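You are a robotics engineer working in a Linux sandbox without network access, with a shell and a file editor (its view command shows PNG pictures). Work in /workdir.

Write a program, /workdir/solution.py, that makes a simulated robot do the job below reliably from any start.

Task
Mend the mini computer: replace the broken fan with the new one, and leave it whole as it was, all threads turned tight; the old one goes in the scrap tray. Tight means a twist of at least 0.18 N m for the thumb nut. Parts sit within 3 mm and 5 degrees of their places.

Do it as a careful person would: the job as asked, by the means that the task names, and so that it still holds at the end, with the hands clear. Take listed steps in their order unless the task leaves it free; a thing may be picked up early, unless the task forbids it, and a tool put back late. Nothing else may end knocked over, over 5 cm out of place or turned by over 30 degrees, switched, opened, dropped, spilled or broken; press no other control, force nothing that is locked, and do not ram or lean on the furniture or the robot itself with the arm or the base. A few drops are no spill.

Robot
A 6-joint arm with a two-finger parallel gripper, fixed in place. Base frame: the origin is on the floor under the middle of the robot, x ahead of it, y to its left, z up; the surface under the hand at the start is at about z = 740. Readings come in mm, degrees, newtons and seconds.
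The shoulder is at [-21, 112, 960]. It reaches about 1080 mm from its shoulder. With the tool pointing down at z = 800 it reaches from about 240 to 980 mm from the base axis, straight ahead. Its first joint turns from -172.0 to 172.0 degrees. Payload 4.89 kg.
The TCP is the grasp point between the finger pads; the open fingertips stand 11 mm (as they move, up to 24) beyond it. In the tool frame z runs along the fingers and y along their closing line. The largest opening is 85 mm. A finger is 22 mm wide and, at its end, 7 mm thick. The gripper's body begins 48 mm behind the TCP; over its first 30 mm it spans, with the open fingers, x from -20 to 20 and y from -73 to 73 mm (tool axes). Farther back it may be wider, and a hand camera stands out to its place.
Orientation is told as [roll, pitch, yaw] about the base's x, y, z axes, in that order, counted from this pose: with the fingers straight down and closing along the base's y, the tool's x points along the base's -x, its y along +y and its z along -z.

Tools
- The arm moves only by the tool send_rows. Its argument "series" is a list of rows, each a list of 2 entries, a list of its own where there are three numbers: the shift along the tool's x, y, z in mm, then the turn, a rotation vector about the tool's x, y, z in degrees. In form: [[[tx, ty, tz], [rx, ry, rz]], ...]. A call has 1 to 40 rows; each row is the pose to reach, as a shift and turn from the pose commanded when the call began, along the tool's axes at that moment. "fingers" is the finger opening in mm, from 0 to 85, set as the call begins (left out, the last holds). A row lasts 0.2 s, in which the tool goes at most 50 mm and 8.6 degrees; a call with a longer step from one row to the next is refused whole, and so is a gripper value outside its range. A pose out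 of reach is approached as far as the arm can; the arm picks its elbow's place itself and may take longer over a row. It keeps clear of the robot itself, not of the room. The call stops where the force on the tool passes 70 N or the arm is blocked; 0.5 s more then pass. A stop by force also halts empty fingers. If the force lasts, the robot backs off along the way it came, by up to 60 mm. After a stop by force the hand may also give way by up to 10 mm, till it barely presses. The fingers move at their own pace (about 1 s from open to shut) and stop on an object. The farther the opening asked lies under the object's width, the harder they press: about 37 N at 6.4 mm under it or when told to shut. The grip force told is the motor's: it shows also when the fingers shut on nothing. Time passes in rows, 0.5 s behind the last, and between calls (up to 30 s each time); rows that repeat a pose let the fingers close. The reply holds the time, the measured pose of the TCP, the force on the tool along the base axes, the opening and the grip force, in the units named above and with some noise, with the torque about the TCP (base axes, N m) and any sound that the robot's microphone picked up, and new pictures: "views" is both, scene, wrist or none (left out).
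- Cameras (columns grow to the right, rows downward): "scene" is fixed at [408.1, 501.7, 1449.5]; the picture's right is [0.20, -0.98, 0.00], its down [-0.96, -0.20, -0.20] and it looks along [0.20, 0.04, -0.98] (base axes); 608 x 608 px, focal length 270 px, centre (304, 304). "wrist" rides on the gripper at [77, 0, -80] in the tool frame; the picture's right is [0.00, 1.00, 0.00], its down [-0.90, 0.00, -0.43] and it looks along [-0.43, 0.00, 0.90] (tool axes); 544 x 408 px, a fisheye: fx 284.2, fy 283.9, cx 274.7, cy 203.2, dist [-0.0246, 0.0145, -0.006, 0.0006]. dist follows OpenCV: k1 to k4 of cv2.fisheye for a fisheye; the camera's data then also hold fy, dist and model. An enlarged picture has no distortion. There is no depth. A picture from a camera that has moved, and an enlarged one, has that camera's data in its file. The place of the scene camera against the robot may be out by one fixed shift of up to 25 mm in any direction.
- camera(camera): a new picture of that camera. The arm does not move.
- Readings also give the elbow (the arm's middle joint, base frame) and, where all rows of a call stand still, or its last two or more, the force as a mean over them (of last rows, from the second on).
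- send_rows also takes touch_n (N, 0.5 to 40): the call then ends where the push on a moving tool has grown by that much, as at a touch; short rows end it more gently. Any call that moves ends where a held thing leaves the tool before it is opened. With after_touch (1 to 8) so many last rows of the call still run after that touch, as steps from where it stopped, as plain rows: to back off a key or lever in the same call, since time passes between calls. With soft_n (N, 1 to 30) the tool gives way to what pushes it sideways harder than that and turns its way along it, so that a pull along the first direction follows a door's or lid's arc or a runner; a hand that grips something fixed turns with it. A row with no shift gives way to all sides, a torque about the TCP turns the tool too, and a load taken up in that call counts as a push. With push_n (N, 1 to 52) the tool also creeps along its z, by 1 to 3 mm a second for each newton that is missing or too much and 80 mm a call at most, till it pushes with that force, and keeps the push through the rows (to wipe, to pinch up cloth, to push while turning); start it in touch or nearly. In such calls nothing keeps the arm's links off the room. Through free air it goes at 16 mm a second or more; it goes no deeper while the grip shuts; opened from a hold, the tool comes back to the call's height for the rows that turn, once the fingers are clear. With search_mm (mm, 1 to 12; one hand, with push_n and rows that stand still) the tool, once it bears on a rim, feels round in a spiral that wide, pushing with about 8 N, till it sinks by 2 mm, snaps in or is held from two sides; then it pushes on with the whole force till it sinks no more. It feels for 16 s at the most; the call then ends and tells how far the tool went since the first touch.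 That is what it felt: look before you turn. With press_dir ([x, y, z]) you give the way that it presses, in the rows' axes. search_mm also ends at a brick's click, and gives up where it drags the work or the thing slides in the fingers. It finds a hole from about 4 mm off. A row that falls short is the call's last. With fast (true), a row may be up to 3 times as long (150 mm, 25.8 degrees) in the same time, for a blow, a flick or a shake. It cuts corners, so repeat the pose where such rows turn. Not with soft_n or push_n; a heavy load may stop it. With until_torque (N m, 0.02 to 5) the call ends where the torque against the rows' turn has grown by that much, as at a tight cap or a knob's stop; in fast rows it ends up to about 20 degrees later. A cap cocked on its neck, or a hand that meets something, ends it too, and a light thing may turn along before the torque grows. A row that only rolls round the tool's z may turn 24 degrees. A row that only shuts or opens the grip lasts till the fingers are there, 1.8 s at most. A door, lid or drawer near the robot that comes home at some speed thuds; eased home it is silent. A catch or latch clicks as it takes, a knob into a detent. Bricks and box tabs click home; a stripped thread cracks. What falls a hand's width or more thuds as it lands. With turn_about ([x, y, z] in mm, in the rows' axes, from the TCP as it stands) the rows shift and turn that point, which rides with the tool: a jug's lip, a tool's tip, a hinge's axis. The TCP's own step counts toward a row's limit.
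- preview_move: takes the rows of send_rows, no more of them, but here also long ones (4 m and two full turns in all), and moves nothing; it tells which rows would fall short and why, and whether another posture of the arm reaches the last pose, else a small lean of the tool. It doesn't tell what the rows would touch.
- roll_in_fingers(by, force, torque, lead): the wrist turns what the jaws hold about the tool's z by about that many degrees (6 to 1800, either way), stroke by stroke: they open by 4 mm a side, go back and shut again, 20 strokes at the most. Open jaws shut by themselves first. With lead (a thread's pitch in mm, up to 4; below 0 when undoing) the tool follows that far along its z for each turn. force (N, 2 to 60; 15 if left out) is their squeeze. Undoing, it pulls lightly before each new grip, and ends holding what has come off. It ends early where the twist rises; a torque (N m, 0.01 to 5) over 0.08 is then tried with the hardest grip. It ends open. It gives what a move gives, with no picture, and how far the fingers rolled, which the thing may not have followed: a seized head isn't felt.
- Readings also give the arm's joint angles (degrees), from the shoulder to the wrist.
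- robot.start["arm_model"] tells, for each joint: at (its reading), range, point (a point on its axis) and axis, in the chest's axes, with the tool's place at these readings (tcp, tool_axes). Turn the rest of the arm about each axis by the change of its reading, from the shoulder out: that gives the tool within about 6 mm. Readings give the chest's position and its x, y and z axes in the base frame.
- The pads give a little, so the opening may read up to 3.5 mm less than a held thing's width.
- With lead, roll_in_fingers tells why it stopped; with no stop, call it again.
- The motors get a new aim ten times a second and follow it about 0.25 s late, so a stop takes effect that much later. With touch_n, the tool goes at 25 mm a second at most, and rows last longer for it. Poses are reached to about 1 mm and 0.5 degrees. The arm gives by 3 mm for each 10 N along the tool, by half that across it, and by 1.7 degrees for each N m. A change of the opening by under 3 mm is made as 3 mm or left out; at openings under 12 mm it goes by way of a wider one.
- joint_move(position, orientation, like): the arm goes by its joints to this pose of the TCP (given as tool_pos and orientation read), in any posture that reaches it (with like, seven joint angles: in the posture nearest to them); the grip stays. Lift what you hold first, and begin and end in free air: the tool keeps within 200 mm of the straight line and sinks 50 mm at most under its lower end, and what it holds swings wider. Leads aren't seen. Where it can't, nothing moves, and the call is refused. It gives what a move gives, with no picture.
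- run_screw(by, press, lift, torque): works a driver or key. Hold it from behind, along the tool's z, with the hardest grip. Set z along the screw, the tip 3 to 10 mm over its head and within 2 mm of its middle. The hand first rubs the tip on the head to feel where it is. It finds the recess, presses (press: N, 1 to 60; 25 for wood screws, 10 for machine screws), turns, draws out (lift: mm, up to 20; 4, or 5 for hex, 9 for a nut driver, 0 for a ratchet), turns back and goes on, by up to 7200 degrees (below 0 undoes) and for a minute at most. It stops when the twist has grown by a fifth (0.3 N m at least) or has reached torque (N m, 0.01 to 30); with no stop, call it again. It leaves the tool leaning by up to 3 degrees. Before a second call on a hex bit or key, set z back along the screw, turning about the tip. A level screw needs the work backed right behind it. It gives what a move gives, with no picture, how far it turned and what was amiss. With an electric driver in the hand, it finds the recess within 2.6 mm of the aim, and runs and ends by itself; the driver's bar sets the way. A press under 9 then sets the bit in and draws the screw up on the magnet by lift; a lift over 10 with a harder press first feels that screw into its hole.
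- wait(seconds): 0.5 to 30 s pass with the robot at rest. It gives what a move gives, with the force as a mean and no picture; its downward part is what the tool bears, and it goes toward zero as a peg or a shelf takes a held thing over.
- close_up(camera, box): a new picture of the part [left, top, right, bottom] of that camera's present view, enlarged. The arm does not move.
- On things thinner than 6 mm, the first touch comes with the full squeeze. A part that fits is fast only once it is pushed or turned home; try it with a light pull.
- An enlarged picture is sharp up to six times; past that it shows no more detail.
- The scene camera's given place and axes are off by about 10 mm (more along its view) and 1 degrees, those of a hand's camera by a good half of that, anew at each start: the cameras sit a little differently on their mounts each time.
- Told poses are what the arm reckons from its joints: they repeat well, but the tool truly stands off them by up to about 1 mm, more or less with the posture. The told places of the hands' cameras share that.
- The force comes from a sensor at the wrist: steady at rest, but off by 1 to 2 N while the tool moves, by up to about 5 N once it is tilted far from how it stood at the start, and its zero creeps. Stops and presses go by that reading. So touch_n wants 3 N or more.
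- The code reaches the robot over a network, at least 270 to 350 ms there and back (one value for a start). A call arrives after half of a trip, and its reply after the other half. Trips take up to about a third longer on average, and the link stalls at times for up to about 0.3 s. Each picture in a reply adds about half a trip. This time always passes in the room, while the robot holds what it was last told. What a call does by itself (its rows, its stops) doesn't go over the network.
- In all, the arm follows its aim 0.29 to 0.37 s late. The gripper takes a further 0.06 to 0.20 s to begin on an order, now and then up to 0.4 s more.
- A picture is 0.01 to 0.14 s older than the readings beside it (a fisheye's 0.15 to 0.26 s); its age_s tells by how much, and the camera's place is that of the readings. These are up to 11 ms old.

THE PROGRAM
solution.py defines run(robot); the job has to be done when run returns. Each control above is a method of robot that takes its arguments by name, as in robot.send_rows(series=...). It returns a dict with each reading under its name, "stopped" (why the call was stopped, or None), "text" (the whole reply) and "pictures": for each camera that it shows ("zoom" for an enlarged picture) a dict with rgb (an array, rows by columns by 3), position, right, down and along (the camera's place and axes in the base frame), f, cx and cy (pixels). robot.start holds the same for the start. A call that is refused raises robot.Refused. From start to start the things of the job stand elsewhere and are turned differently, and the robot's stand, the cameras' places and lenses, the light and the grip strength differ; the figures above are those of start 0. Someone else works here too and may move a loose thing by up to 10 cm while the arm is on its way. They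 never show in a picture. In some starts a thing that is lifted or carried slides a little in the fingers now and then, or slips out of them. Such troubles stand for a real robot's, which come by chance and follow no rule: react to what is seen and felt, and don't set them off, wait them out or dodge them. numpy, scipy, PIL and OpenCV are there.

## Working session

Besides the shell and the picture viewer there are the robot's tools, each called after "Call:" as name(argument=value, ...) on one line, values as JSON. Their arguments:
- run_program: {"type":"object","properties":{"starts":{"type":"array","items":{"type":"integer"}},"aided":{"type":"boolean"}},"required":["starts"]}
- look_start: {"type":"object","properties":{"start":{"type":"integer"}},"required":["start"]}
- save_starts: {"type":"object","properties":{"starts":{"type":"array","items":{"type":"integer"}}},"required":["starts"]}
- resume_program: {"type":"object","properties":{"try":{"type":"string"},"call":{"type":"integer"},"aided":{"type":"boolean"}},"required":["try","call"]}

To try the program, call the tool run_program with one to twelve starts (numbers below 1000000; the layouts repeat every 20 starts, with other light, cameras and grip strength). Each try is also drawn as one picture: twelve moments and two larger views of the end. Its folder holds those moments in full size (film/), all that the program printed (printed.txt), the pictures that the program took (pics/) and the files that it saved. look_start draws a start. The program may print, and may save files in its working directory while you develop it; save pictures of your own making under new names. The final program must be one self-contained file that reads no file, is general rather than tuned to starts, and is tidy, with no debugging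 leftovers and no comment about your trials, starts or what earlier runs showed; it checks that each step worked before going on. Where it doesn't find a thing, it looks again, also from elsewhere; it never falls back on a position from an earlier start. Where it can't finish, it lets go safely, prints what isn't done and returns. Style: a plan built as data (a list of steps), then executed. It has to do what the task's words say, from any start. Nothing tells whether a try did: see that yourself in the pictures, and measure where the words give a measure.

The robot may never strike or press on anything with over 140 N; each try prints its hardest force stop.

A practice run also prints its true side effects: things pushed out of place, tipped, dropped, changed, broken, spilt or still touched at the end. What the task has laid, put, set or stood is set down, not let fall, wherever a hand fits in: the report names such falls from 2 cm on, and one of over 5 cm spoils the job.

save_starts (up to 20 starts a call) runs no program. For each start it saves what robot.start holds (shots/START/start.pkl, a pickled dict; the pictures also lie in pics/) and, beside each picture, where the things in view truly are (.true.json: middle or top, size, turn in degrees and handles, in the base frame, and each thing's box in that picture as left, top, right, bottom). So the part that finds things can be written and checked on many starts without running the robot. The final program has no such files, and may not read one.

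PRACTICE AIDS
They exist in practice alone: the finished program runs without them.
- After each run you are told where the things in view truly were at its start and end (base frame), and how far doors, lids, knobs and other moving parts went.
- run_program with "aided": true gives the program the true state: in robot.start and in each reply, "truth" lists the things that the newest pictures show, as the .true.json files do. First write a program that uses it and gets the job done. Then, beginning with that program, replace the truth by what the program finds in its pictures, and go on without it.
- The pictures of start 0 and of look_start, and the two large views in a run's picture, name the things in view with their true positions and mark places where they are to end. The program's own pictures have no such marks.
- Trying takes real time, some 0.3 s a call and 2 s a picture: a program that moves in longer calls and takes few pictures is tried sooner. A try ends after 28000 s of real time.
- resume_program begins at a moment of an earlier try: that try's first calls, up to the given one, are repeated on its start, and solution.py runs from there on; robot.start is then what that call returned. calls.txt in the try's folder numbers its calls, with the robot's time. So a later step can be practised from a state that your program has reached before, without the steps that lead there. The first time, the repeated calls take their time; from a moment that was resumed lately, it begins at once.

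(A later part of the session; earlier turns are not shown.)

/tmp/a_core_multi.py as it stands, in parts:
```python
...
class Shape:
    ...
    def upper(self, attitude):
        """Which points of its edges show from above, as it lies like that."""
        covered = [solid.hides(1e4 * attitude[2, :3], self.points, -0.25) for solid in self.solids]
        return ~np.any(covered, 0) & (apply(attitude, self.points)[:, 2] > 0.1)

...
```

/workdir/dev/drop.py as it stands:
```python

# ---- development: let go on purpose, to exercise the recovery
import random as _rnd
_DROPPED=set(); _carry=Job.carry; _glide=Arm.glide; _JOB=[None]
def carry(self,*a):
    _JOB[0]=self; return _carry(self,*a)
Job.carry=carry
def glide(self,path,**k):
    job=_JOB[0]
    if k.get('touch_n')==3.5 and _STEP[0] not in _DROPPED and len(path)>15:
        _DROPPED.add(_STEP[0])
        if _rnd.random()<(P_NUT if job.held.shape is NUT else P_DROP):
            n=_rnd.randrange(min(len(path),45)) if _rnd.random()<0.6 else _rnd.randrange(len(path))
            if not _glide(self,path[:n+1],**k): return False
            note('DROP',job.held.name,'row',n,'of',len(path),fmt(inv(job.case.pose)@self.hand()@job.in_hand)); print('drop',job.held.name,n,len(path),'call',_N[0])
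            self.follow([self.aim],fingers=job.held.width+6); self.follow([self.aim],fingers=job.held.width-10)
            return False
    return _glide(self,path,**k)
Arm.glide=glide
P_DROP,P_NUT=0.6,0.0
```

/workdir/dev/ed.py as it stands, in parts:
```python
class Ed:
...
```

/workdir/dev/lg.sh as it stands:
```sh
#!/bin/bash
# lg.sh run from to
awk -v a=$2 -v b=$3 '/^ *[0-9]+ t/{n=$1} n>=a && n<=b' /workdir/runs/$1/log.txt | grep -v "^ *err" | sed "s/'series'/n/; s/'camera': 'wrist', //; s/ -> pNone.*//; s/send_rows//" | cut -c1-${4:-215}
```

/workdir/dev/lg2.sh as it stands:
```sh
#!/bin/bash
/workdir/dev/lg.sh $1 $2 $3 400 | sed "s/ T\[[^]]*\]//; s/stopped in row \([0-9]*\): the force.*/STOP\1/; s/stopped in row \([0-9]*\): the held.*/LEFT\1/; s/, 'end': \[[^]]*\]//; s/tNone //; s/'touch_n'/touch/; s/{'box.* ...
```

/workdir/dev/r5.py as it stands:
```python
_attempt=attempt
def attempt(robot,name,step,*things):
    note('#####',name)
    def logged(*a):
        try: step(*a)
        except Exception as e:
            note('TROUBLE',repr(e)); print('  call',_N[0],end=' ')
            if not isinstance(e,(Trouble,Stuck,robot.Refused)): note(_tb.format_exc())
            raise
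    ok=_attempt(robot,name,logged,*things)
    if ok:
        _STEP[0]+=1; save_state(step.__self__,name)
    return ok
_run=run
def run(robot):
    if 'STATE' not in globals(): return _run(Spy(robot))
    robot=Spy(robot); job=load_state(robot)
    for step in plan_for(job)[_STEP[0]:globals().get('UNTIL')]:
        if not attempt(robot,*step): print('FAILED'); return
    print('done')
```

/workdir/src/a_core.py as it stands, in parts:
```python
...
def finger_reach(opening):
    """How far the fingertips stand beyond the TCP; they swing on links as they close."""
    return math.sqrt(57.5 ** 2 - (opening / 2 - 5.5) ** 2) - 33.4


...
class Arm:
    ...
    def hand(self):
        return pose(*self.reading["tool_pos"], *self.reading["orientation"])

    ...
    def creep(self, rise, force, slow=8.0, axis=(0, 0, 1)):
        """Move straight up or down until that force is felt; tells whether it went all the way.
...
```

Call:
run_program(starts=[8,9,10,11,12,13,14,15,16,17,18,19], aided=true)

```text
start 8: the program ran to its end; ended at 1011 s after 414 calls; force stops 0; side effects: none; picture: runs/026_start8/film.png
truly, at the start (base frame, mm): new fan middle [524.0, 338.0, 747.0], turned -100.0 degrees; drive caddy middle [638.0, 200.0, 783.0], turned -90.0 degrees; red brace middle [638.0, 200.0, 792.0], turned -90.0 degrees; blue air duct middle [661.0, 200.0, 767.0], turned -90.0 degrees; thumb nut middle [638.0, 268.0, 803.0], turned -90.0 degrees; thumb nut middle [638.0, 132.0, 803.0], turned -90.0 degrees; scrap tray top [708.0, 430.0, 744.0], turned -90.0 degrees; scrap tray middle [708.0, 430.0, 755.0], turned -90.0 degrees; open computer case middle [638.0, 200.0, 772.0], turned -90.0 degrees
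truly, at the end (base frame, mm): new fan middle [525.0, 337.0, 747.0], turned -100.0 degrees; drive caddy middle [638.0, 200.0, 783.0], turned -90.0 degrees; red brace middle [638.0, 200.0, 792.0], turned -90.0 degrees; blue air duct middle [661.0, 200.0, 767.0], turned -90.0 degrees; thumb nut middle [560.0, 21.0, 747.0], turned -15.0 degrees; thumb nut middle [560.0, 72.0, 747.0], turned 106.0 degrees; scrap tray top [708.0, 430.0, 744.0], turned -90.0 degrees; open computer case middle [638.0, 200.0, 772.0], turned -90.0 degrees; new display panel middle [628.0, -255.0, 765.0], turned 0.0 degrees; mini computer leaflet middle [892.0, 203.0, 873.0], turned -90.0 degrees; scrap tray middle [708.0, 430.0, 755.0], turned -90.0 degrees
136 ok @74[0,-121,7]t180 had to be tipped over.| @98[-82,-130,12]t89 had to be tipped over.| @121[-85,-135,7]t0
223 ok @161[3,-125,7]t180 had to be tipped over.| @185[-84,-125,12]t90 had to be tipped over.| @208[-88,-129,7]t0
263 ok @248[-31,-135,7]t0
327 ok @311[-114,120,22]t0
371 ok @354[1,115,7]t0
414 ok @398[0,111,7]t0

start 9: the program ran to its end; ended at 830 s after 328 calls; force stops 0; side effects: none; picture: runs/026_start9/film.png
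truly, at the start (base frame, mm): new fan middle [559.0, 450.0, 747.0], turned -140.0 degrees; drive caddy middle [638.0, 300.0, 783.0], turned -90.0 degrees; red brace middle [638.0, 300.0, 792.0], turned -90.0 degrees; blue air duct middle [661.0, 300.0, 767.0], turned -90.0 degrees; thumb nut middle [638.0, 368.0, 803.0], turned -90.0 degrees; thumb nut middle [638.0, 232.0, 803.0], turned -90.0 degrees; scrap tray top [708.0, 530.0, 744.0], turned -90.0 degrees
truly, at the end (base frame, mm): new fan middle [559.0, 450.0, 747.0], turned -140.0 degrees; drive caddy middle [638.0, 300.0, 783.0], turned -90.0 degrees; red brace middle [638.0, 300.0, 792.0], turned -90.0 degrees; blue air duct middle [661.0, 300.0, 767.0], turned -90.0 degrees; thumb nut middle [558.0, 117.0, 747.0], turned 164.0 degrees; thumb nut middle [561.0, 171.0, 747.0], turned -21.0 degrees; scrap tray top [708.0, 530.0, 744.0], turned -90.0 degrees; open computer case middle [638.0, 300.0, 772.0], turned -90.0 degrees; new display panel middle [628.0, -155.0, 765.0], turned 0.0 degrees; mini computer leaflet middle [880.0, 226.0, 873.0], turned -86.0 degrees
95 ok @80[0,-125,7]t0
135 ok @120[0,-115,7]t0
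175 ok @160[-4,-124,7]t0
240 ok @223[0,110,7]t0
284 ok @267[-34,126,7]t0
328 ok @311[-30,126,7]t0

start 10: the program ran to its end; ended at 1018 s after 412 calls; force stops 0; side effects: none; picture: runs/026_start10/film.png
truly, at the start (base frame, mm): new fan middle [547.0, 451.0, 747.0], turned -69.0 degrees; drive caddy middle [638.0, 250.0, 783.0], turned -90.0 degrees; red brace middle [638.0, 250.0, 792.0], turned -90.0 degrees; blue air duct middle [661.0, 250.0, 767.0], turned -90.0 degrees; thumb nut middle [638.0, 318.0, 803.0], turned -90.0 degrees; thumb nut middle [638.0, 182.0, 803.0], turned -90.0 degrees; scrap tray top [708.0, 480.0, 744.0], turned -90.0 degrees; open computer case middle [638.0, 250.0, 772.0], turned -90.0 degrees
truly, at the end (base frame, mm): new fan middle [547.0, 451.0, 747.0], turned -69.0 degrees; drive caddy middle [638.0, 250.0, 783.0], turned -90.0 degrees; red brace middle [638.0, 250.0, 792.0], turned -90.0 degrees; blue air duct middle [661.0, 250.0, 767.0], turned -90.0 degrees; thumb nut middle [537.0, 120.0, 747.0], turned -106.0 degrees; thumb nut middle [521.0, 179.0, 747.0], turned 103.0 degrees; scrap tray top [708.0, 480.0, 744.0], turned -90.0 degrees; open computer case middle [638.0, 250.0, 772.0], turned -90.0 degrees; mini computer leaflet middle [870.0, 177.0, 873.0], turned -84.0 degrees; new display panel middle [628.0, -205.0, 765.0], turned 0.0 degrees; scrap tray middle [708.0, 480.0, 755.0], turned -90.0 degrees
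96 ok @81[3,-130,7]t0
144 ok @122[0,-68,70]t1 has fallen onto its stud.|
185 ok @169[-8,-125,7]t0
227 ok
295 ok @255[-5,113,12]t90 had to be tipped over.| @280[-89,-214,7]t0
412 ok @320[-109,-99,10]t39 had no room for the fingers round | @339[-109,-99,10]t39 had no room for the fingers round | @358[-109,-98,10]t37 had no room for the fingers round | @377[-109,-96,9]t29 had no room for the fingers round | @396[-110,-96,10]t24

start 11: the program ran to its end; ended at 1226 s after 512 calls; force stops 0; side effects: none; picture: runs/026_start11/film.png
truly, at the start (base frame, mm): new fan middle [560.0, 406.0, 747.0], turned 36.0 degrees; drive caddy middle [688.0, 200.0, 783.0], turned -90.0 degrees; red brace middle [688.0, 200.0, 792.0], turned -90.0 degrees; blue air duct middle [711.0, 200.0, 767.0], turned -90.0 degrees; thumb nut middle [688.0, 268.0, 803.0], turned -90.0 degrees; thumb nut middle [688.0, 132.0, 803.0], turned -90.0 degrees; scrap tray top [758.0, 430.0, 744.0], turned -90.0 degrees; open computer case middle [688.0, 200.0, 772.0], turned -90.0 degrees
truly, at the end (base frame, mm): new fan middle [560.0, 406.0, 747.0], turned 36.0 degrees; drive caddy middle [688.0, 200.0, 783.0], turned -90.0 degrees; red brace middle [688.0, 200.0, 792.0], turned -90.0 degrees; blue air duct middle [711.0, 200.0, 767.0], turned -90.0 degrees; thumb nut middle [613.0, -7.0, 747.0], turned 45.0 degrees; thumb nut middle [611.0, 44.0, 747.0], turned -106.0 degrees; scrap tray top [758.0, 430.0, 744.0], turned -90.0 degrees; open computer case middle [688.0, 200.0, 772.0], turned -90.0 degrees; new display panel middle [678.0, -255.0, 765.0], turned 0.0 degrees; mini computer leaflet middle [932.0, 277.0, 873.0], turned -93.0 degrees
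88 ok @73[-24,-126,7]t0
176 ok @114[1,-124,7]t180 had to be tipped over.| @138[-83,-125,12]t90 had to be tipped over.| @161[-88,-145,7]t0
287 ok @202[1,-105,7]t180 had to be tipped over.| @225[-74,-130,7]t180 had to be tipped over.| @249[-83,-130,12]t90 had to be tipped over.| @272[-88,-129,7]t0
428 ok @341[5,105,7]t180 had to be tipped over.| @365[-71,-205,8]t180 had to be tipped over.| @389[-79,-208,11]t90 had to be tipped over.| @412[-86,-208,7]t0
468 ok @453[-90,-129,7]t0
512 ok @495[-5,126,7]t0

start 12: the program ran to its end; ended at 1071 s after 429 calls; force stops 0; side effects: none; picture: runs/026_start12/film.png
truly, at the start (base frame, mm): new fan middle [556.0, 574.0, 747.0], turned -108.0 degrees; drive caddy middle [638.0, 350.0, 783.0], turned -90.0 degrees; red brace middle [638.0, 350.0, 792.0], turned -90.0 degrees; blue air duct middle [661.0, 350.0, 767.0], turned -90.0 degrees; thumb nut middle [638.0, 418.0, 803.0], turned -90.0 degrees; thumb nut middle [638.0, 282.0, 803.0], turned -90.0 degrees; scrap tray top [680.0, 525.0, 744.0], turned 167.0 degrees
truly, at the end (base frame, mm): new fan middle [556.0, 574.0, 747.0], turned -108.0 degrees; drive caddy middle [638.0, 350.0, 783.0], turned -90.0 degrees; red brace middle [638.0, 350.0, 792.0], turned -90.0 degrees; blue air duct middle [661.0, 350.0, 767.0], turned -90.0 degrees; thumb nut middle [559.0, 171.0, 747.0], turned 105.0 degrees; thumb nut middle [561.0, 221.0, 747.0], turned -164.0 degrees; scrap tray top [663.0, 535.0, 744.0], turned 167.0 degrees; open computer case middle [638.0, 350.0, 772.0], turned -90.0 degrees; new display panel middle [628.0, -105.0, 765.0], turned 0.0 degrees; scrap tray middle [663.0, 535.0, 755.0], turned 167.0 degrees; mini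 computer leaflet middle [896.0, 428.0, 873.0], turned -92.0 degrees
88 ok @73[-14,-125,7]t0
128 ok @113[26,-121,7]t0
168 ok @153[-38,-126,7]t0
269 ok @216[-5,122,9]t32 had no room for the fingers round | @235[-5,122,9]t28 Trying to move: the arm was stoppe| Trying to move: the arm was stoppe|
384 ok @297[4,124,7]t180 had to be tipped over.| @322[-73,-177,7]t179 had to be tipped over.| @346[-71,-203,12]t90 had to be tipped over.| @369[-69,-181,7]t0
429 ok @412[-24,127,7]t0

start 13: the program ran to its end; ended at 1409 s after 603 calls; force stops 0; side effects: none; picture: runs/026_start13/film.png
truly, at the start (base frame, mm): new fan middle [635.0, 635.0, 747.0], turned -84.0 degrees; drive caddy middle [638.0, 250.0, 783.0], turned -90.0 degrees; red brace middle [638.0, 250.0, 792.0], turned -90.0 degrees; blue air duct middle [661.0, 250.0, 767.0], turned -90.0 degrees; thumb nut middle [638.0, 318.0, 803.0], turned -90.0 degrees; thumb nut middle [638.0, 182.0, 803.0], turned -90.0 degrees; scrap tray top [671.0, 411.0, 744.0], turned -172.0 degrees
truly, at the end (base frame, mm): new fan middle [635.0, 635.0, 747.0], turned -84.0 degrees; drive caddy middle [638.0, 250.0, 783.0], turned -90.0 degrees; red brace middle [638.0, 250.0, 792.0], turned -90.0 degrees; blue air duct middle [661.0, 250.0, 767.0], turned -90.0 degrees; thumb nut middle [706.0, 354.0, 752.0], turned -163.0 degrees; thumb nut middle [560.0, 121.0, 747.0], turned 75.0 degrees; scrap tray top [679.0, 414.0, 744.0], turned -171.0 degrees; scrap tray middle [679.0, 414.0, 755.0], turned -171.0 degrees; open computer case middle [638.0, 250.0, 772.0], turned -90.0 degrees; mini computer leaflet middle [886.0, 304.0, 873.0], turned -86.0 degrees
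172 ok @87[4,-108,7]t180 had to be tipped over.| @110[-72,-130,7]t180 had to be tipped over.| @134[-70,-127,12]t90 had to be tipped over.| @157[-69,-134,7]t0
260 ok @198[2,-113,7]t180 had to be tipped over.| @222[-83,-129,12]t90 had to be tipped over.| @245[-88,-150,7]t0
395 ok @285[0,-105,7]t0 had no room for the fingers round | @304[0,-106,7]t0 had no room for the fingers round | @323[1,-106,7]t0 had no room for the fingers round | @342[1,-106,7]t0 had no room for the fingers round | @361[1,-107,7]t0 had no room for the fingers round | @380[3,-111,7]t0
602 FAIL @443[48,98,12]t90 had no room for the fingers round | @477[61,101,12]t90 is not to be seen.| @488[48,98,12]t90 had no room for the fingers round | @506[48,98,11]t91 had no room for the fingers round | @524[48,98,12]t91 had no room for the fingers round | @542[59,101,12]t90 had no room for the fingers round | @560[69,103,12]t90 had no room for the fingers round | @578[68,104,12]t90 had no room for the fingers round | @596[69,104,12]t89 had no room for the fingers round |

start 14: the program ran to its end; ended at 815 s after 338 calls; force stops 0; side effects: none; picture: runs/026_start14/film.png
truly, at the start (base frame, mm): new fan middle [522.0, 544.0, 747.0], turned -133.0 degrees; drive caddy middle [638.0, 350.0, 783.0], turned -90.0 degrees; red brace middle [638.0, 350.0, 792.0], turned -90.0 degrees; blue air duct middle [661.0, 350.0, 767.0], turned -90.0 degrees; thumb nut middle [638.0, 418.0, 803.0], turned -90.0 degrees; thumb nut middle [638.0, 282.0, 803.0], turned -90.0 degrees; scrap tray top [671.0, 528.0, 744.0], turned -170.0 degrees
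truly, at the end (base frame, mm): new fan middle [522.0, 544.0, 747.0], turned -133.0 degrees; drive caddy middle [638.0, 350.0, 783.0], turned -90.0 degrees; red brace middle [638.0, 350.0, 792.0], turned -90.0 degrees; blue air duct middle [661.0, 350.0, 767.0], turned -90.0 degrees; thumb nut middle [640.0, 514.0, 751.0], turned 123.0 degrees; thumb nut middle [561.0, 221.0, 747.0], turned 45.0 degrees; scrap tray top [679.0, 551.0, 744.0], turned -170.0 degrees; scrap tray middle [679.0, 551.0, 755.0], turned -170.0 degrees; open computer case middle [638.0, 350.0, 772.0], turned -90.0 degrees; mini computer leaflet middle [872.0, 426.0, 873.0], turned -95.0 degrees
89 ok @74[-14,-126,7]t0
130 ok @115[0,-115,7]t0
170 ok @155[-38,-127,7]t0
235 ok @217[50,165,11]t1
337 FAIL @262[-5,139,11]t0 had no room for the fingers round | @281[2,163,11]t0 Trying to move: the arm was stoppe| Trying to move: the arm was stoppe| Trying to move: the arm was stoppe| Trying to move: the arm was stoppe| Trying to move: the arm was stoppe| Trying to move: the arm was stoppe| Trying to move: the arm was stoppe| Trying to move: the arm was stoppe|

start 15: the program ran to its end; ended at 1047 s after 414 calls; force stops 0; side effects: none; picture: runs/026_start15/film.png
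truly, at the start (base frame, mm): new fan middle [512.0, 618.0, 747.0], turned -23.0 degrees; drive caddy middle [638.0, 300.0, 783.0], turned -90.0 degrees; red brace middle [638.0, 300.0, 792.0], turned -90.0 degrees; blue air duct middle [661.0, 300.0, 767.0], turned -90.0 degrees; thumb nut middle [638.0, 368.0, 803.0], turned -90.0 degrees; thumb nut middle [638.0, 232.0, 803.0], turned -90.0 degrees; scrap tray top [661.0, 514.0, 744.0], turned 28.0 degrees; new display panel middle [628.0, -155.0, 765.0], turned 0.0 degrees
truly, at the end (base frame, mm): new fan middle [512.0, 618.0, 747.0], turned -23.0 degrees; drive caddy middle [638.0, 300.0, 783.0], turned -90.0 degrees; red brace middle [638.0, 300.0, 792.0], turned -90.0 degrees; blue air duct middle [661.0, 300.0, 767.0], turned -90.0 degrees; thumb nut middle [600.0, 172.0, 747.0], turned 15.0 degrees; thumb nut middle [561.0, 171.0, 747.0], turned 75.0 degrees; scrap tray top [661.0, 514.0, 744.0], turned 28.0 degrees; open computer case middle [638.0, 300.0, 772.0], turned -90.0 degrees; mini computer leaflet middle [864.0, 381.0, 873.0], turned -88.0 degrees; new display panel middle [628.0, -155.0, 765.0], turned 0.0 degrees; scrap tray middle [661.0, 514.0, 755.0], turned 28.0 degrees
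93 ok @78[-8,-126,7]t0
133 ok @118[1,-107,7]t0
173 ok @158[-38,-127,7]t0
237 ok @220[-9,125,7]t0
350 ok @264[3,127,7]t180 had to be tipped over.| @288[-79,-181,7]t180 had to be tipped over.| @312[-83,-175,12]t90 had to be tipped over.| @335[-76,-183,7]t0
414 ok @375[-50,-123,12]t90 had to be tipped over.| @399[-88,-180,7]t0

start 16: the program ran to its end; ended at 895 s after 361 calls; force stops 0; side effects: none; picture: runs/026_start16/film.png
truly, at the start (base frame, mm): new fan middle [625.0, 544.0, 747.0], turned 162.0 degrees; drive caddy middle [738.0, 250.0, 783.0], turned -90.0 degrees; red brace middle [738.0, 250.0, 792.0], turned -90.0 degrees; blue air duct middle [761.0, 250.0, 767.0], turned -90.0 degrees; thumb nut middle [738.0, 318.0, 803.0], turned -90.0 degrees; thumb nut middle [738.0, 182.0, 803.0], turned -90.0 degrees; scrap tray top [774.0, 431.0, 744.0], turned 77.0 degrees
truly, at the end (base frame, mm): new fan middle [625.0, 544.0, 747.0], turned 162.0 degrees; drive caddy middle [738.0, 250.0, 783.0], turned -90.0 degrees; red brace middle [738.0, 250.0, 792.0], turned -90.0 degrees; blue air duct middle [761.0, 250.0, 767.0], turned -90.0 degrees; thumb nut middle [669.0, 122.0, 747.0], turned -105.0 degrees; thumb nut middle [630.0, 121.0, 747.0], turned -44.0 degrees; scrap tray top [774.0, 432.0, 744.0], turned 77.0 degrees; open computer case middle [738.0, 250.0, 772.0], turned -90.0 degrees; scrap tray middle [774.0, 432.0, 755.0], turned 77.0 degrees; new display panel middle [728.0, -205.0, 765.0], turned 0.0 degrees; mini computer leaflet middle [975.0, 319.0, 873.0], turned -95.0 degrees
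96 ok @81[-23,-126,7]t0
137 ok @121[2,-153,7]t0
191 ok @164[0,-68,70]t0 has fallen onto its stud.|
255 ok @240[-78,-128,7]t0
295 ok @280[-115,-108,10]t40
361 ok @322[4,117,12]t53 had to be tipped over.| @346[-75,-179,7]t0

start 17: the program ran to its end; ended at 1239 s after 477 calls; force stops 0; side effects: none; picture: runs/026_start17/film.png
truly, at the start (base frame, mm): new fan middle [571.0, 546.0, 747.0], turned 129.0 degrees; drive caddy middle [638.0, 350.0, 783.0], turned -90.0 degrees; red brace middle [638.0, 350.0, 792.0], turned -90.0 degrees; blue air duct middle [661.0, 350.0, 767.0], turned -90.0 degrees; thumb nut middle [638.0, 418.0, 803.0], turned -90.0 degrees; thumb nut middle [638.0, 282.0, 803.0], turned -90.0 degrees; scrap tray top [708.0, 580.0, 744.0], turned -90.0 degrees; new display panel middle [628.0, -105.0, 765.0], turned 0.0 degrees; open computer case middle [638.0, 350.0, 772.0], turned -90.0 degrees
truly, at the end (base frame, mm): new fan middle [571.0, 546.0, 747.0], turned 129.0 degrees; drive caddy middle [638.0, 350.0, 783.0], turned -90.0 degrees; red brace middle [638.0, 350.0, 792.0], turned -90.0 degrees; blue air duct middle [661.0, 350.0, 767.0], turned -90.0 degrees; thumb nut middle [561.0, 172.0, 747.0], turned 14.0 degrees; thumb nut middle [560.0, 223.0, 747.0], turned -135.0 degrees; scrap tray top [708.0, 580.0, 744.0], turned -90.0 degrees; open computer case middle [638.0, 350.0, 772.0], turned -90.0 degrees; new display panel middle [628.0, -105.0, 765.0], turned 0.0 degrees; mini computer leaflet middle [886.0, 339.0, 873.0], turned -90.0 degrees; scrap tray middle [708.0, 580.0, 755.0], turned -90.0 degrees
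159 ok @74[2,-108,7]t179 had to be tipped over.| @97[-74,-124,7]t179 had to be tipped over.| @121[-74,-131,12]t90 had to be tipped over.| @144[-70,-132,7]t0
215 ok @188[21,-219,7]t0 did not lie where it was lost.| @199[22,-219,7]t0
255 ok @240[-32,-126,7]t0
319 ok @302[1,118,7]t0
433 ok @347[-6,102,12]t90 had to be tipped over.| @371[-71,-179,7]t180 had to be tipped over.| @395[-74,-179,12]t90 had to be tipped over.| @418[-68,-179,7]t0
477 ok @460[-1,115,7]t0

start 18: the program ran to its end; ended at 951 s after 387 calls; force stops 0; side effects: none; picture: runs/026_start18/film.png
truly, at the start (base frame, mm): new fan middle [472.0, 412.0, 747.0], turned -49.0 degrees; drive caddy middle [638.0, 200.0, 783.0], turned -90.0 degrees; red brace middle [638.0, 200.0, 792.0], turned -90.0 degrees; blue air duct middle [661.0, 200.0, 767.0], turned -90.0 degrees; thumb nut middle [638.0, 268.0, 803.0], turned -90.0 degrees; thumb nut middle [638.0, 132.0, 803.0], turned -90.0 degrees; scrap tray top [629.0, 459.0, 744.0], turned 76.0 degrees; open computer case middle [638.0, 200.0, 772.0], turned -90.0 degrees; new display panel middle [628.0, -255.0, 765.0], turned 0.0 degrees; mini computer leaflet middle [889.0, 238.0, 873.0], turned -89.0 degrees
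truly, at the end (base frame, mm): new fan middle [472.0, 412.0, 747.0], turned -49.0 degrees; drive caddy middle [638.0, 200.0, 783.0], turned -90.0 degrees; red brace middle [638.0, 200.0, 792.0], turned -90.0 degrees; blue air duct middle [661.0, 200.0, 767.0], turned -90.0 degrees; thumb nut middle [561.0, 21.0, 747.0], turned -75.0 degrees; thumb nut middle [561.0, 72.0, 747.0], turned -45.0 degrees; scrap tray top [629.0, 459.0, 744.0], turned 76.0 degrees; open computer case middle [638.0, 200.0, 772.0], turned -90.0 degrees; new display panel middle [628.0, -255.0, 765.0], turned 0.0 degrees; mini computer leaflet middle [889.0, 238.0, 873.0], turned -89.0 degrees
109 ok @74[1,-106,7]t0 had no room for the fingers round | @94[0,-112,7]t0
149 ok @134[0,-124,7]t0
189 ok @174[-24,-125,7]t0
253 ok @236[-4,127,7]t0
344 ok @280[6,124,7]t180 had to be tipped over.| @306[-82,-180,11]t90 had to be tipped over.| @329[-89,-178,7]t0
387 ok @371[1,110,7]t0

start 19: the program ran to its end; ended at 947 s after 409 calls; force stops 0; side effects: none; picture: runs/026_start19/film.png
truly, at the start (base frame, mm): new fan middle [550.0, 519.0, 747.0], turned 164.0 degrees; drive caddy middle [638.0, 200.0, 783.0], turned -90.0 degrees; red brace middle [638.0, 200.0, 792.0], turned -90.0 degrees; blue air duct middle [661.0, 200.0, 767.0], turned -90.0 degrees; thumb nut middle [638.0, 268.0, 803.0], turned -90.0 degrees; thumb nut middle [638.0, 132.0, 803.0], turned -90.0 degrees; scrap tray top [614.0, 373.0, 744.0], turned -13.0 degrees
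truly, at the end (base frame, mm): new fan middle [550.0, 519.0, 747.0], turned 164.0 degrees; drive caddy middle [638.0, 200.0, 783.0], turned -90.0 degrees; red brace middle [638.0, 200.0, 792.0], turned -90.0 degrees; blue air duct middle [661.0, 200.0, 767.0], turned -90.0 degrees; thumb nut middle [560.0, 20.0, 747.0], turned 15.0 degrees; thumb nut middle [480.0, 120.0, 747.0], turned -106.0 degrees; scrap tray top [614.0, 372.0, 744.0], turned -13.0 degrees; open computer case middle [638.0, 200.0, 772.0], turned -90.0 degrees; new display panel middle [628.0, -255.0, 765.0], turned 0.0 degrees; mini computer leaflet middle [846.0, 139.0, 873.0], turned -90.0 degrees; scrap tray middle [614.0, 372.0, 755.0], turned -13.0 degrees
112 ok @74[-30,-99,12]t90 had to be tipped over.| @97[-72,-138,7]t0
152 ok @137[-10,-126,7]t0
192 ok @177[-10,-126,7]t0
325 ok @238[4,152,11]t180 had to be tipped over.| @263[-73,-180,7]t180 had to be tipped over.| @287[-75,-185,12]t90 had to be tipped over.| @310[-69,-183,7]t0
367 ok @351[-115,125,7]t0
409 ok @393[-115,126,7]t0
```

```bash
cd /workdir && for s in 12 13 14; do echo == $s; grep -n "true scrap tray\|DROP\|TROUBLE" runs/026_start$s/log.txt | tail -n +4 | cut -c1-130 | tail -18; done; dev/lg2.sh 026_start12 217 252 0.9 | grep -v "refine\|err" | cut -c1-150; dev/lg2.sh 026_start14 263 300 0.9 | grep -v "refine\|err\|camera" | cut -c1-150
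```

```text
== 12
396:DROP right thumb nut row 8 of 30 [-38.8, -126.39, 15.92, 0.2, -0.0, 0.55]
405:TROUBLE Trouble('the right thumb nut has slipped out of the fingers')
559:DROP left thumb nut row 3 of 118 [0.6, 77.73, 72.15, 0.0, -0.0, 148.34]
568:TROUBLE Trouble('the left thumb nut has slipped out of the fingers')
631:TROUBLE Trouble('the left thumb nut had no room for the fingers round it')
639:        true scrap tray (656.0, 531.0, 755.0) 166.0 0
682:TROUBLE Trouble("the arm was stopped: stopped in row 3: the force on the tool changed by as much as was asked; the commanded p
698:TROUBLE Trouble("the arm was stopped: stopped in row 3: the force on the tool changed by as much as was asked; the commanded p
776:DROP left thumb nut row 100 of 108 [-0.01, 97.13, 69.38, 0.1, -0.1, 45.15]
785:TROUBLE Trouble('the left thumb nut has slipped out of the fingers')
793:        true scrap tray (663.0, 533.0, 755.0) 168.0 0
860:TROUBLE Trouble('the left thumb nut had to be tipped over')
866:        true scrap tray (663.0, 534.0, 755.0) 167.0 0
934:TROUBLE Trouble('the left thumb nut had to be tipped over')
993:TROUBLE Trouble('the left thumb nut had to be tipped over')
1105:DROP left thumb nut row 104 of 107 [-0.23, 73.29, 72.14, 0.1, -0.1, 82.28]
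1114:TROUBLE Trouble('the left thumb nut has slipped out of the fingers')
1122:        true scrap tray (663.0, 535.0, 755.0) 167.0 0
== 13
999:TROUBLE Trouble('the right thumb nut had no room for the fingers round it')
1061:TROUBLE Trouble('the right thumb nut had no room for the fingers round it')
1219:DROP left thumb nut row 2 of 117 [-0.3, 75.64, 72.39, 0.1, -0.1, 156.52]
1228:TROUBLE Trouble('the left thumb nut has slipped out of the fingers')
1236:        true scrap tray (671.0, 411.0, 755.0) -171.0 0
1263:TROUBLE Trouble('the left thumb nut had no room for the fingers round it')
1340:TROUBLE Trouble('the left thumb nut is not to be seen')
1374:TROUBLE Trouble('the left thumb nut had no room for the fingers round it')
1381:        true scrap tray (673.0, 412.0, 755.0) -171.0 0
1410:TROUBLE Trouble('the left thumb nut had no room for the fingers round it')
1446:TROUBLE Trouble('the left thumb nut had no room for the fingers round it')
1482:TROUBLE Trouble('the left thumb nut had no room for the fingers round it')
1490:        true scrap tray (676.0, 413.0, 755.0) -171.0 0
1521:TROUBLE Trouble('the left thumb nut had no room for the fingers round it')
1528:        true scrap tray (678.0, 413.0, 755.0) -171.0 0
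1559:TROUBLE Trouble('the left thumb nut had no room for the fingers round it')
1566:        true scrap tray (678.0, 414.0, 755.0) -171.0 0
1597:TROUBLE Trouble('the left thumb nut had no room for the fingers round it')
== 14
414:DROP right thumb nut row 8 of 30 [-38.69, -127.38, 16.22, 0.2, 0.2, -0.08]
423:TROUBLE Trouble('the right thumb nut has slipped out of the fingers')
581:DROP left thumb nut row 23 of 119 [-5.17, 124.48, 37.56, -0.1, 0.2, -0.61]
590:TROUBLE Trouble('the left thumb nut has slipped out of the fingers')
714:DROP left thumb nut row 91 of 108 [-15.58, 124.68, 38.31, 0.0, -0.2, 0.32]
723:TROUBLE Trouble('the left thumb nut has slipped out of the fingers')
729:        true scrap tray (671.0, 527.0, 755.0) -169.0 0
782:TROUBLE Trouble('the left thumb nut had no room for the fingers round it')
790:        true scrap tray (679.0, 550.0, 755.0) -170.0 0
858:TROUBLE Trouble("the arm was stopped: stopped in row 4: the force on the tool changed by as much as was asked; the commanded p
874:TROUBLE Trouble("the arm was stopped: stopped in row 4: the force on the tool changed by as much as was asked; the commanded p
890:TROUBLE Trouble("the arm was stopped: stopped in row 4: the force on the tool changed by as much as was asked; the commanded p
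906:TROUBLE Trouble("the arm was stopped: stopped in row 4: the force on the tool changed by as much as was asked; the commanded p
922:TROUBLE Trouble("the arm was stopped: stopped in row 3: the force on the tool changed by as much as was asked; the commanded p
938:TROUBLE Trouble("the arm was stopped: stopped in row 3: the force on the tool changed by as much as was asked; the commanded p
944:        true scrap tray (679.0, 551.0, 755.0) -170.0 0
955:TROUBLE Trouble("the arm was stopped: stopped in row 4: the force on the tool changed by as much as was asked; the commanded p
971:TROUBLE Trouble("the arm was stopped: stopped in row 3: the force on the tool changed by as much as was asked; the commanded p
 217 t501.1  {n: 8, 'fingers': 35} -> p[632.3, 460.9, 855.8] o[0.0, 0.1, 93.7] F[0.5, -0.5, -0.3] w35.3 g0.1 j-65.3 
 218 close_up 
 219 t505.4  {n: 5, 'fingers': 4} -> p[632.4, 460.8, 856.0] o[-0.1, 0.1, 10.3] F[0.9, -0.5, 0.1] w4.3 g0.1 j18.1 
 220 t507.4  {n: 5, 'fingers': 4} -> p[632.2, 472.8, 855.6] o[-0.2, 0.1, 0.1] F[0.8, -0.6, 0.6] w4.3 g0.0 j29.1 
 221 t512.5  {n: 31, touch: 3} -> p[632.6, 473.1, 788.0] o[-0.1, 0.1, 0.1] F[0.6, -0.7, 0.4] w4.3 g0.0 j29.1 STOP22
 222 t513.7  {n: 1} -> p[632.6, 473.2, 787.8] o[-0.1, 0.1, 0.1] F[-0.4, -1.3, 3.7] w4.3 g0.0 j29.1 
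 223 t515.9  {n: 6, touch: 6} -> p[608.6, 479.3, 787.7] o[0.1, -0.2, 0.1] F[1.2, -0.8, 4.1] w4.3 g0.2 j30.5 
TROUBLE Trouble('the left thumb nut had no room for the fingers round it')
===== astray left thumb nut state 223 mount [-81.11, 1.81, 83.59, 153.46, -0.81, 89.86] bench 739.83 case [637.15, 350.83, 739.83, 0.0, 0.0, 0.04]
 224 t519.7  {n: 14, touch: 5} -> p[608.0, 479.1, 855.3] o[-0.1, 0.0, 0.1] F[0.7, -0.9, -0.2] w4.3 g0.1 j30.5 
 225 t521.5  {n: 4, 'fingers': 85} -> p[570.8, 479.5, 869.0] o[0.1, -0.2, 0.1] F[0.7, 0.2, -0.4] w85.1 g0.0 j32.1 
 226 camera {'camera': 'wrist'}
        true thumb nut (633.0, 472.0, 749.0) -66.0 29
        true scrap tray (656.0, 531.0, 755.0) 166.0 0
 227 close_up 
 228 t524.5  {n: 4, 'fingers': 85} -> p[570.9, 479.4, 869.1] o[0.0, -0.2, -50.7] F[0.8, -0.8, -0.1] w85.1 g0.2 j82.9 
 229 t526.7  {n: 6, 'fingers': 85} -> p[603.1, 527.1, 869.3] o[0.0, -0.1, -70.0] F[0.3, -0.9, -0.3] w85.1 g0.0 j103.9 
 230 camera {'camera': 'wrist'}
 231 close_up 
 232 t530.8  {n: 9, 'fingers': 85} -> p[603.1, 527.1, 869.7] o[-0.3, -0.1, 102.4] F[0.1, -0.6, 0.5] w85.1 g0.1 j-68.5 
 233 t533.1  {n: 7, 'fingers': 85} -> p[652.7, 441.5, 869.4] o[0.0, 0.0, 130.1] F[0.7, -0.6, -0.5] w85.1 g0.0 j-103.8 
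 234 camera {'camera': 'wrist'}
 235 close_up 
ASTRAY left thumb nut [631.75, 476.45, 743.01, 28.05, -3.49, 5.43] tilt 28.2 centre [631.7 473.1 749.2] cpu 9.3
 236 t546.5  {n: 8, 'fingers': 35} -> p[631.5, 462.6, 855.0] o[0.1, 0.1, 95.4] F[0.6, -0.4, 0.3] w35.3 g0.0 j-66.9 
 237 close_up 
 238 t550.0  {n: 5} -> p[630.9, 449.5, 795.2] o[-3.7, -0.2, 95.5] F[1.1, -0.8, 0.5] w35.3 g0.1 j-67.5 
 239 t551.4  {n: 2} -> p[632.1, 449.3, 794.4] o[-3.7, -0.2, 95.4] F[0.8, -0.8, 0.6] w35.3 g0.0 j-67.5 
 240 t552.8  {n: 2} -> p[630.8, 448.6, 793.6] o[-4.2, 0.0, 95.5] F[1.5, -0.5, 0.6] w35.3 g0.1 j-67.4 
 241 t554.3  {n: 8, touch: 4} -> p[631.4, 450.3, 790.1] o[-4.1, 0.1, 95.5] F[-0.2, -0.2, 0.7] w35.3 g0.1 j-67.3 STOP3
TROUBLE Trouble("the arm was stopped: STOP3
 242 t559.1  {n: 14, touch: 5} -> p[631.1, 450.1, 856.0] o[-4.2, 0.0, 95.5] F[0.6, -1.2, 0.2] w35.3 g0.1 j-67.3 
 243 t561.0  {n: 4, 'fingers': 35} -> p[631.5, 461.5, 855.7] o[-0.2, 0.1, 95.5] F[1.0, -0.5, 0.2] w35.3 g0.0 j-67.0 
 244 close_up 
 245 t564.6  {n: 5} -> p[631.0, 449.0, 796.2] o[-4.2, 0.1, 95.5] F[0.8, -0.3, 0.6] w35.3 g0.1 j-67.4 
 246 t566.0  {n: 2} -> p[631.7, 447.6, 793.9] o[-4.2, 0.1, 95.0] F[0.1, -0.2, 0.6] w35.3 g0.1 j-67.0 
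 247 t567.3  {n: 2} -> p[631.3, 449.0, 793.3] o[-4.0, -0.4, 95.4] F[0.6, -0.9, 0.1] w35.3 g0.1 j-67.5 
 248 t568.9  {n: 8, touch: 4} -> p[631.3, 450.7, 790.4] o[-4.0, -0.4, 95.4] F[0.5, -0.1, 0.1] w35.3 g0.1 j-67.3 STOP3
TROUBLE Trouble("the arm was stopped: STOP3
 249 t573.8  {n: 14, touch: 5} -> p[630.9, 450.5, 855.8] o[-4.0, -0.4, 95.4] F[0.8, 0.2, -0.6] w35.3 g0.0 j-67.4 
 250 t575.5  {n: 4, 'fingers': 35} -> p[631.9, 460.7, 856.0] o[0.0, -0.2, 95.3] F[0.6, -1.1, 0.1] w35.3 g0.0 j-67.0 
 251 close_up 
 252 t579.1  {n: 5, 'fingers': 30} -> p[631.3, 448.3, 856.1] o[-4.5, -14.2, 96.3] F[0.5, -0.4, 1.0] w30.1 g0.1 j-71.4 
 263 t646.3  {n: 6, 'fingers': 35} -> p[653.9, 437.2, 870.1] o[-0.1, -0.1, 19.7] F[-0.7, -0.2, 1.1] w35.6 g0.0 j6.2 
 264 t648.7  {n: 6, 'fingers': 35} -> p[631.9, 489.3, 856.0] o[-0.2, 0.0, 0.3] F[-0.3, -0.8, 0.6] w35.6 g0.1 j30.1 
 265 close_up 
 266 t652.1  {n: 4, 'fingers': 4} -> p[631.4, 488.3, 856.1] o[-0.2, 0.0, 0.3] F[-0.2, -0.6, 1.1] w3.2 g0.1 j30.1 
 267 t656.6  {n: 31, touch: 3} -> p[631.2, 489.0, 794.0] o[-0.2, 0.0, 0.3] F[-0.1, -0.5, 1.7] w3.2 g0.0 j30.1 STOP18
 268 t657.8  {n: 1} -> p[631.2, 489.0, 793.8] o[-0.2, 0.0, 0.3] F[-1.1, -0.6, 5.1] w3.2 g0.3 j30.1 
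 269 t660.0  {n: 6, touch: 6} -> p[638.0, 513.7, 793.9] o[-0.3, 0.0, 0.2] F[-1.0, -2.3, 5.4] w3.2 g0.6 j31.5 
TROUBLE Trouble('the left thumb nut had no room for the fingers round it')
===== astray left thumb nut state 269 mount [-74.58, 3.6, 79.11, 154.44, -0.13, 90.06] bench 739.86 case [637.59, 350.29, 739.86, 0.0, 0.0, 0.15]
 270 t663.7  {n: 13, touch: 5} -> p[637.7, 513.4, 855.6] o[-0.2, 0.0, 0.3] F[-0.6, -0.3, 0.5] w3.2 g0.1 j31.4 
 271 t665.7  {n: 5, 'fingers': 85} -> p[584.6, 501.5, 869.3] o[-0.1, -0.1, 0.3] F[0.1, -0.9, 0.5] w85.2 g0.1 j32.8 
        true thumb nut (640.0, 513.0, 751.0) 123.0 0
        true scrap tray (679.0, 550.0, 755.0) -170.0 0
 273 close_up 
 274 t668.9  {n: 4, 'fingers': 85} -> p[584.6, 501.3, 869.4] o[-0.2, -0.1, -50.6] F[0.2, -0.6, 0.8] w85.2 g0.1 j83.7 
 275 t671.1  {n: 6, 'fingers': 85} -> p[617.2, 548.2, 869.7] o[0.0, -0.2, -69.9] F[-1.5, -0.3, 0.9] w85.2 g0.0 j104.6 
 277 close_up 
 278 t675.2  {n: 9, 'fingers': 85} -> p[617.5, 548.7, 869.8] o[0.2, 0.0, 102.3] F[-0.6, -0.2, 1.3] w85.2 g0.0 j-67.7 
 279 t677.7  {n: 7, 'fingers': 85} -> p[666.5, 462.7, 869.8] o[0.1, -0.3, 130.0] F[-1.1, -0.4, 1.4] w85.2 g0.0 j-102.9 
 281 close_up 
ASTRAY left thumb nut [639.27, 513.5, 743.65, 0.36, -0.19, 108.24] tilt 0.4 centre [639.3 513.5 750.7] cpu 42.9
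 282 t711.7  {n: 5, 'fingers': 35} -> p[666.5, 462.9, 869.8] o[0.1, -0.2, 38.1] F[-0.6, 0.8, 1.0] w35.2 g0.0 j-10.9 
 283 t714.0  {n: 6, 'fingers': 35} -> p[639.1, 513.1, 856.2] o[0.0, -0.1, 18.3] F[-0.5, -1.0, 1.1] w35.2 g0.0 j13.3 
 284 close_up 
 285 t716.7  {n: 5} -> p[638.5, 512.8, 800.7] o[0.0, -0.1, 18.3] F[-0.6, -0.1, 2.2] w35.2 g0.1 j13.2 
 286 t718.2  {n: 2} -> p[638.5, 512.9, 800.1] o[0.2, 0.6, 17.8] F[-0.5, -0.9, 1.7] w35.2 g0.1 j13.6 
 287 t719.7  {n: 2} -> p[639.1, 513.7, 798.9] o[0.0, -0.1, 17.8] F[-0.4, 0.0, 1.4] w35.2 g0.0 j13.8 
 288 t721.3  {n: 8, touch: 4} -> p[639.2, 513.5, 793.0] o[0.0, 0.0, 17.9] F[0.2, 0.8, 2.2] w35.2 g0.1 j13.7 STOP4
TROUBLE Trouble("the arm was stopped: STOP4
 289 t725.0  {n: 13, touch: 5} -> p[639.1, 513.5, 855.6] o[0.0, -0.1, 17.8] F[0.1, -0.2, 0.8] w35.2 g0.1 j13.8 
 290 t726.9  {n: 4, 'fingers': 35} -> p[638.4, 512.6, 855.3] o[0.0, -0.1, 17.8] F[0.0, -0.2, 0.9] w35.2 g0.1 j13.7 
 291 close_up 
 292 t729.6  {n: 5} -> p[638.4, 512.9, 801.0] o[0.0, -0.1, 17.8] F[-0.9, 0.0, 1.7] w35.2 g0.1 j13.7 
 293 t731.0  {n: 2} -> p[638.4, 512.7, 799.2] o[0.0, -0.1, 18.3] F[-0.3, 0.3, 1.6] w35.2 g0.1 j13.2 
 294 t732.5  {n: 2} -> p[639.2, 513.4, 797.9] o[0.0, -0.1, 18.3] F[-0.7, 0.1, 1.1] w35.2 g0.0 j13.3 
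 295 t734.0  {n: 8, touch: 4} -> p[639.1, 513.5, 792.8] o[0.0, -0.1, 18.4] F[1.0, 0.2, 2.5] w35.2 g0.3 j13.2 STOP4
TROUBLE Trouble("the arm was stopped: STOP4
 296 t737.8  {n: 13, touch: 5} -> p[639.1, 513.2, 856.2] o[0.0, -0.1, 18.3] F[-0.8, -0.6, 1.2] w35.2 g0.0 j13.2 
 297 t739.7  {n: 4, 'fingers': 35} -> p[638.2, 512.8, 856.1] o[0.0, -0.1, 18.3] F[-0.5, -0.1, 0.9] w35.2 g0.1 j13.2 
 298 close_up 
 299 t742.4  {n: 5} -> p[637.9, 513.0, 801.1] o[0.0, 0.0, 17.8] F[0.1, -0.2, 1.5] w35.2 g0.1 j13.8 
 300 t743.8  {n: 2} -> p[638.9, 513.8, 798.9] o[0.0, 0.0, 17.9] F[-1.1, -0.2, 1.2] w35.2 g0.1 j13.8 
```

```bash
cd /workdir && python3 - <<'EOF'
import sys; sys.path.insert(0,'dev')
from ed import Ed
e=Ed('b_job.py')
e("""        if not arm.creep(middle[2] + finger_reach(4) - 2 - arm.aim[2, 3], 3, slow=24):
""","""        touched = not arm.creep(middle[2] + finger_reach(4) - 2 - arm.aim[2, 3], 3, slow=24)
        if touched and arm.hand()[2, 3] - finger_reach(4) < upper[:, 2].max() + 3:
""")
EOF
sed -i 's/^P_DROP,P_NUT=.*/P_DROP,P_NUT=0.4,0.15/' dev/drop.py
python3 dev/build.py dev/log.py dev/drop.py dev/r5.py
```

```text
1552 lines
```

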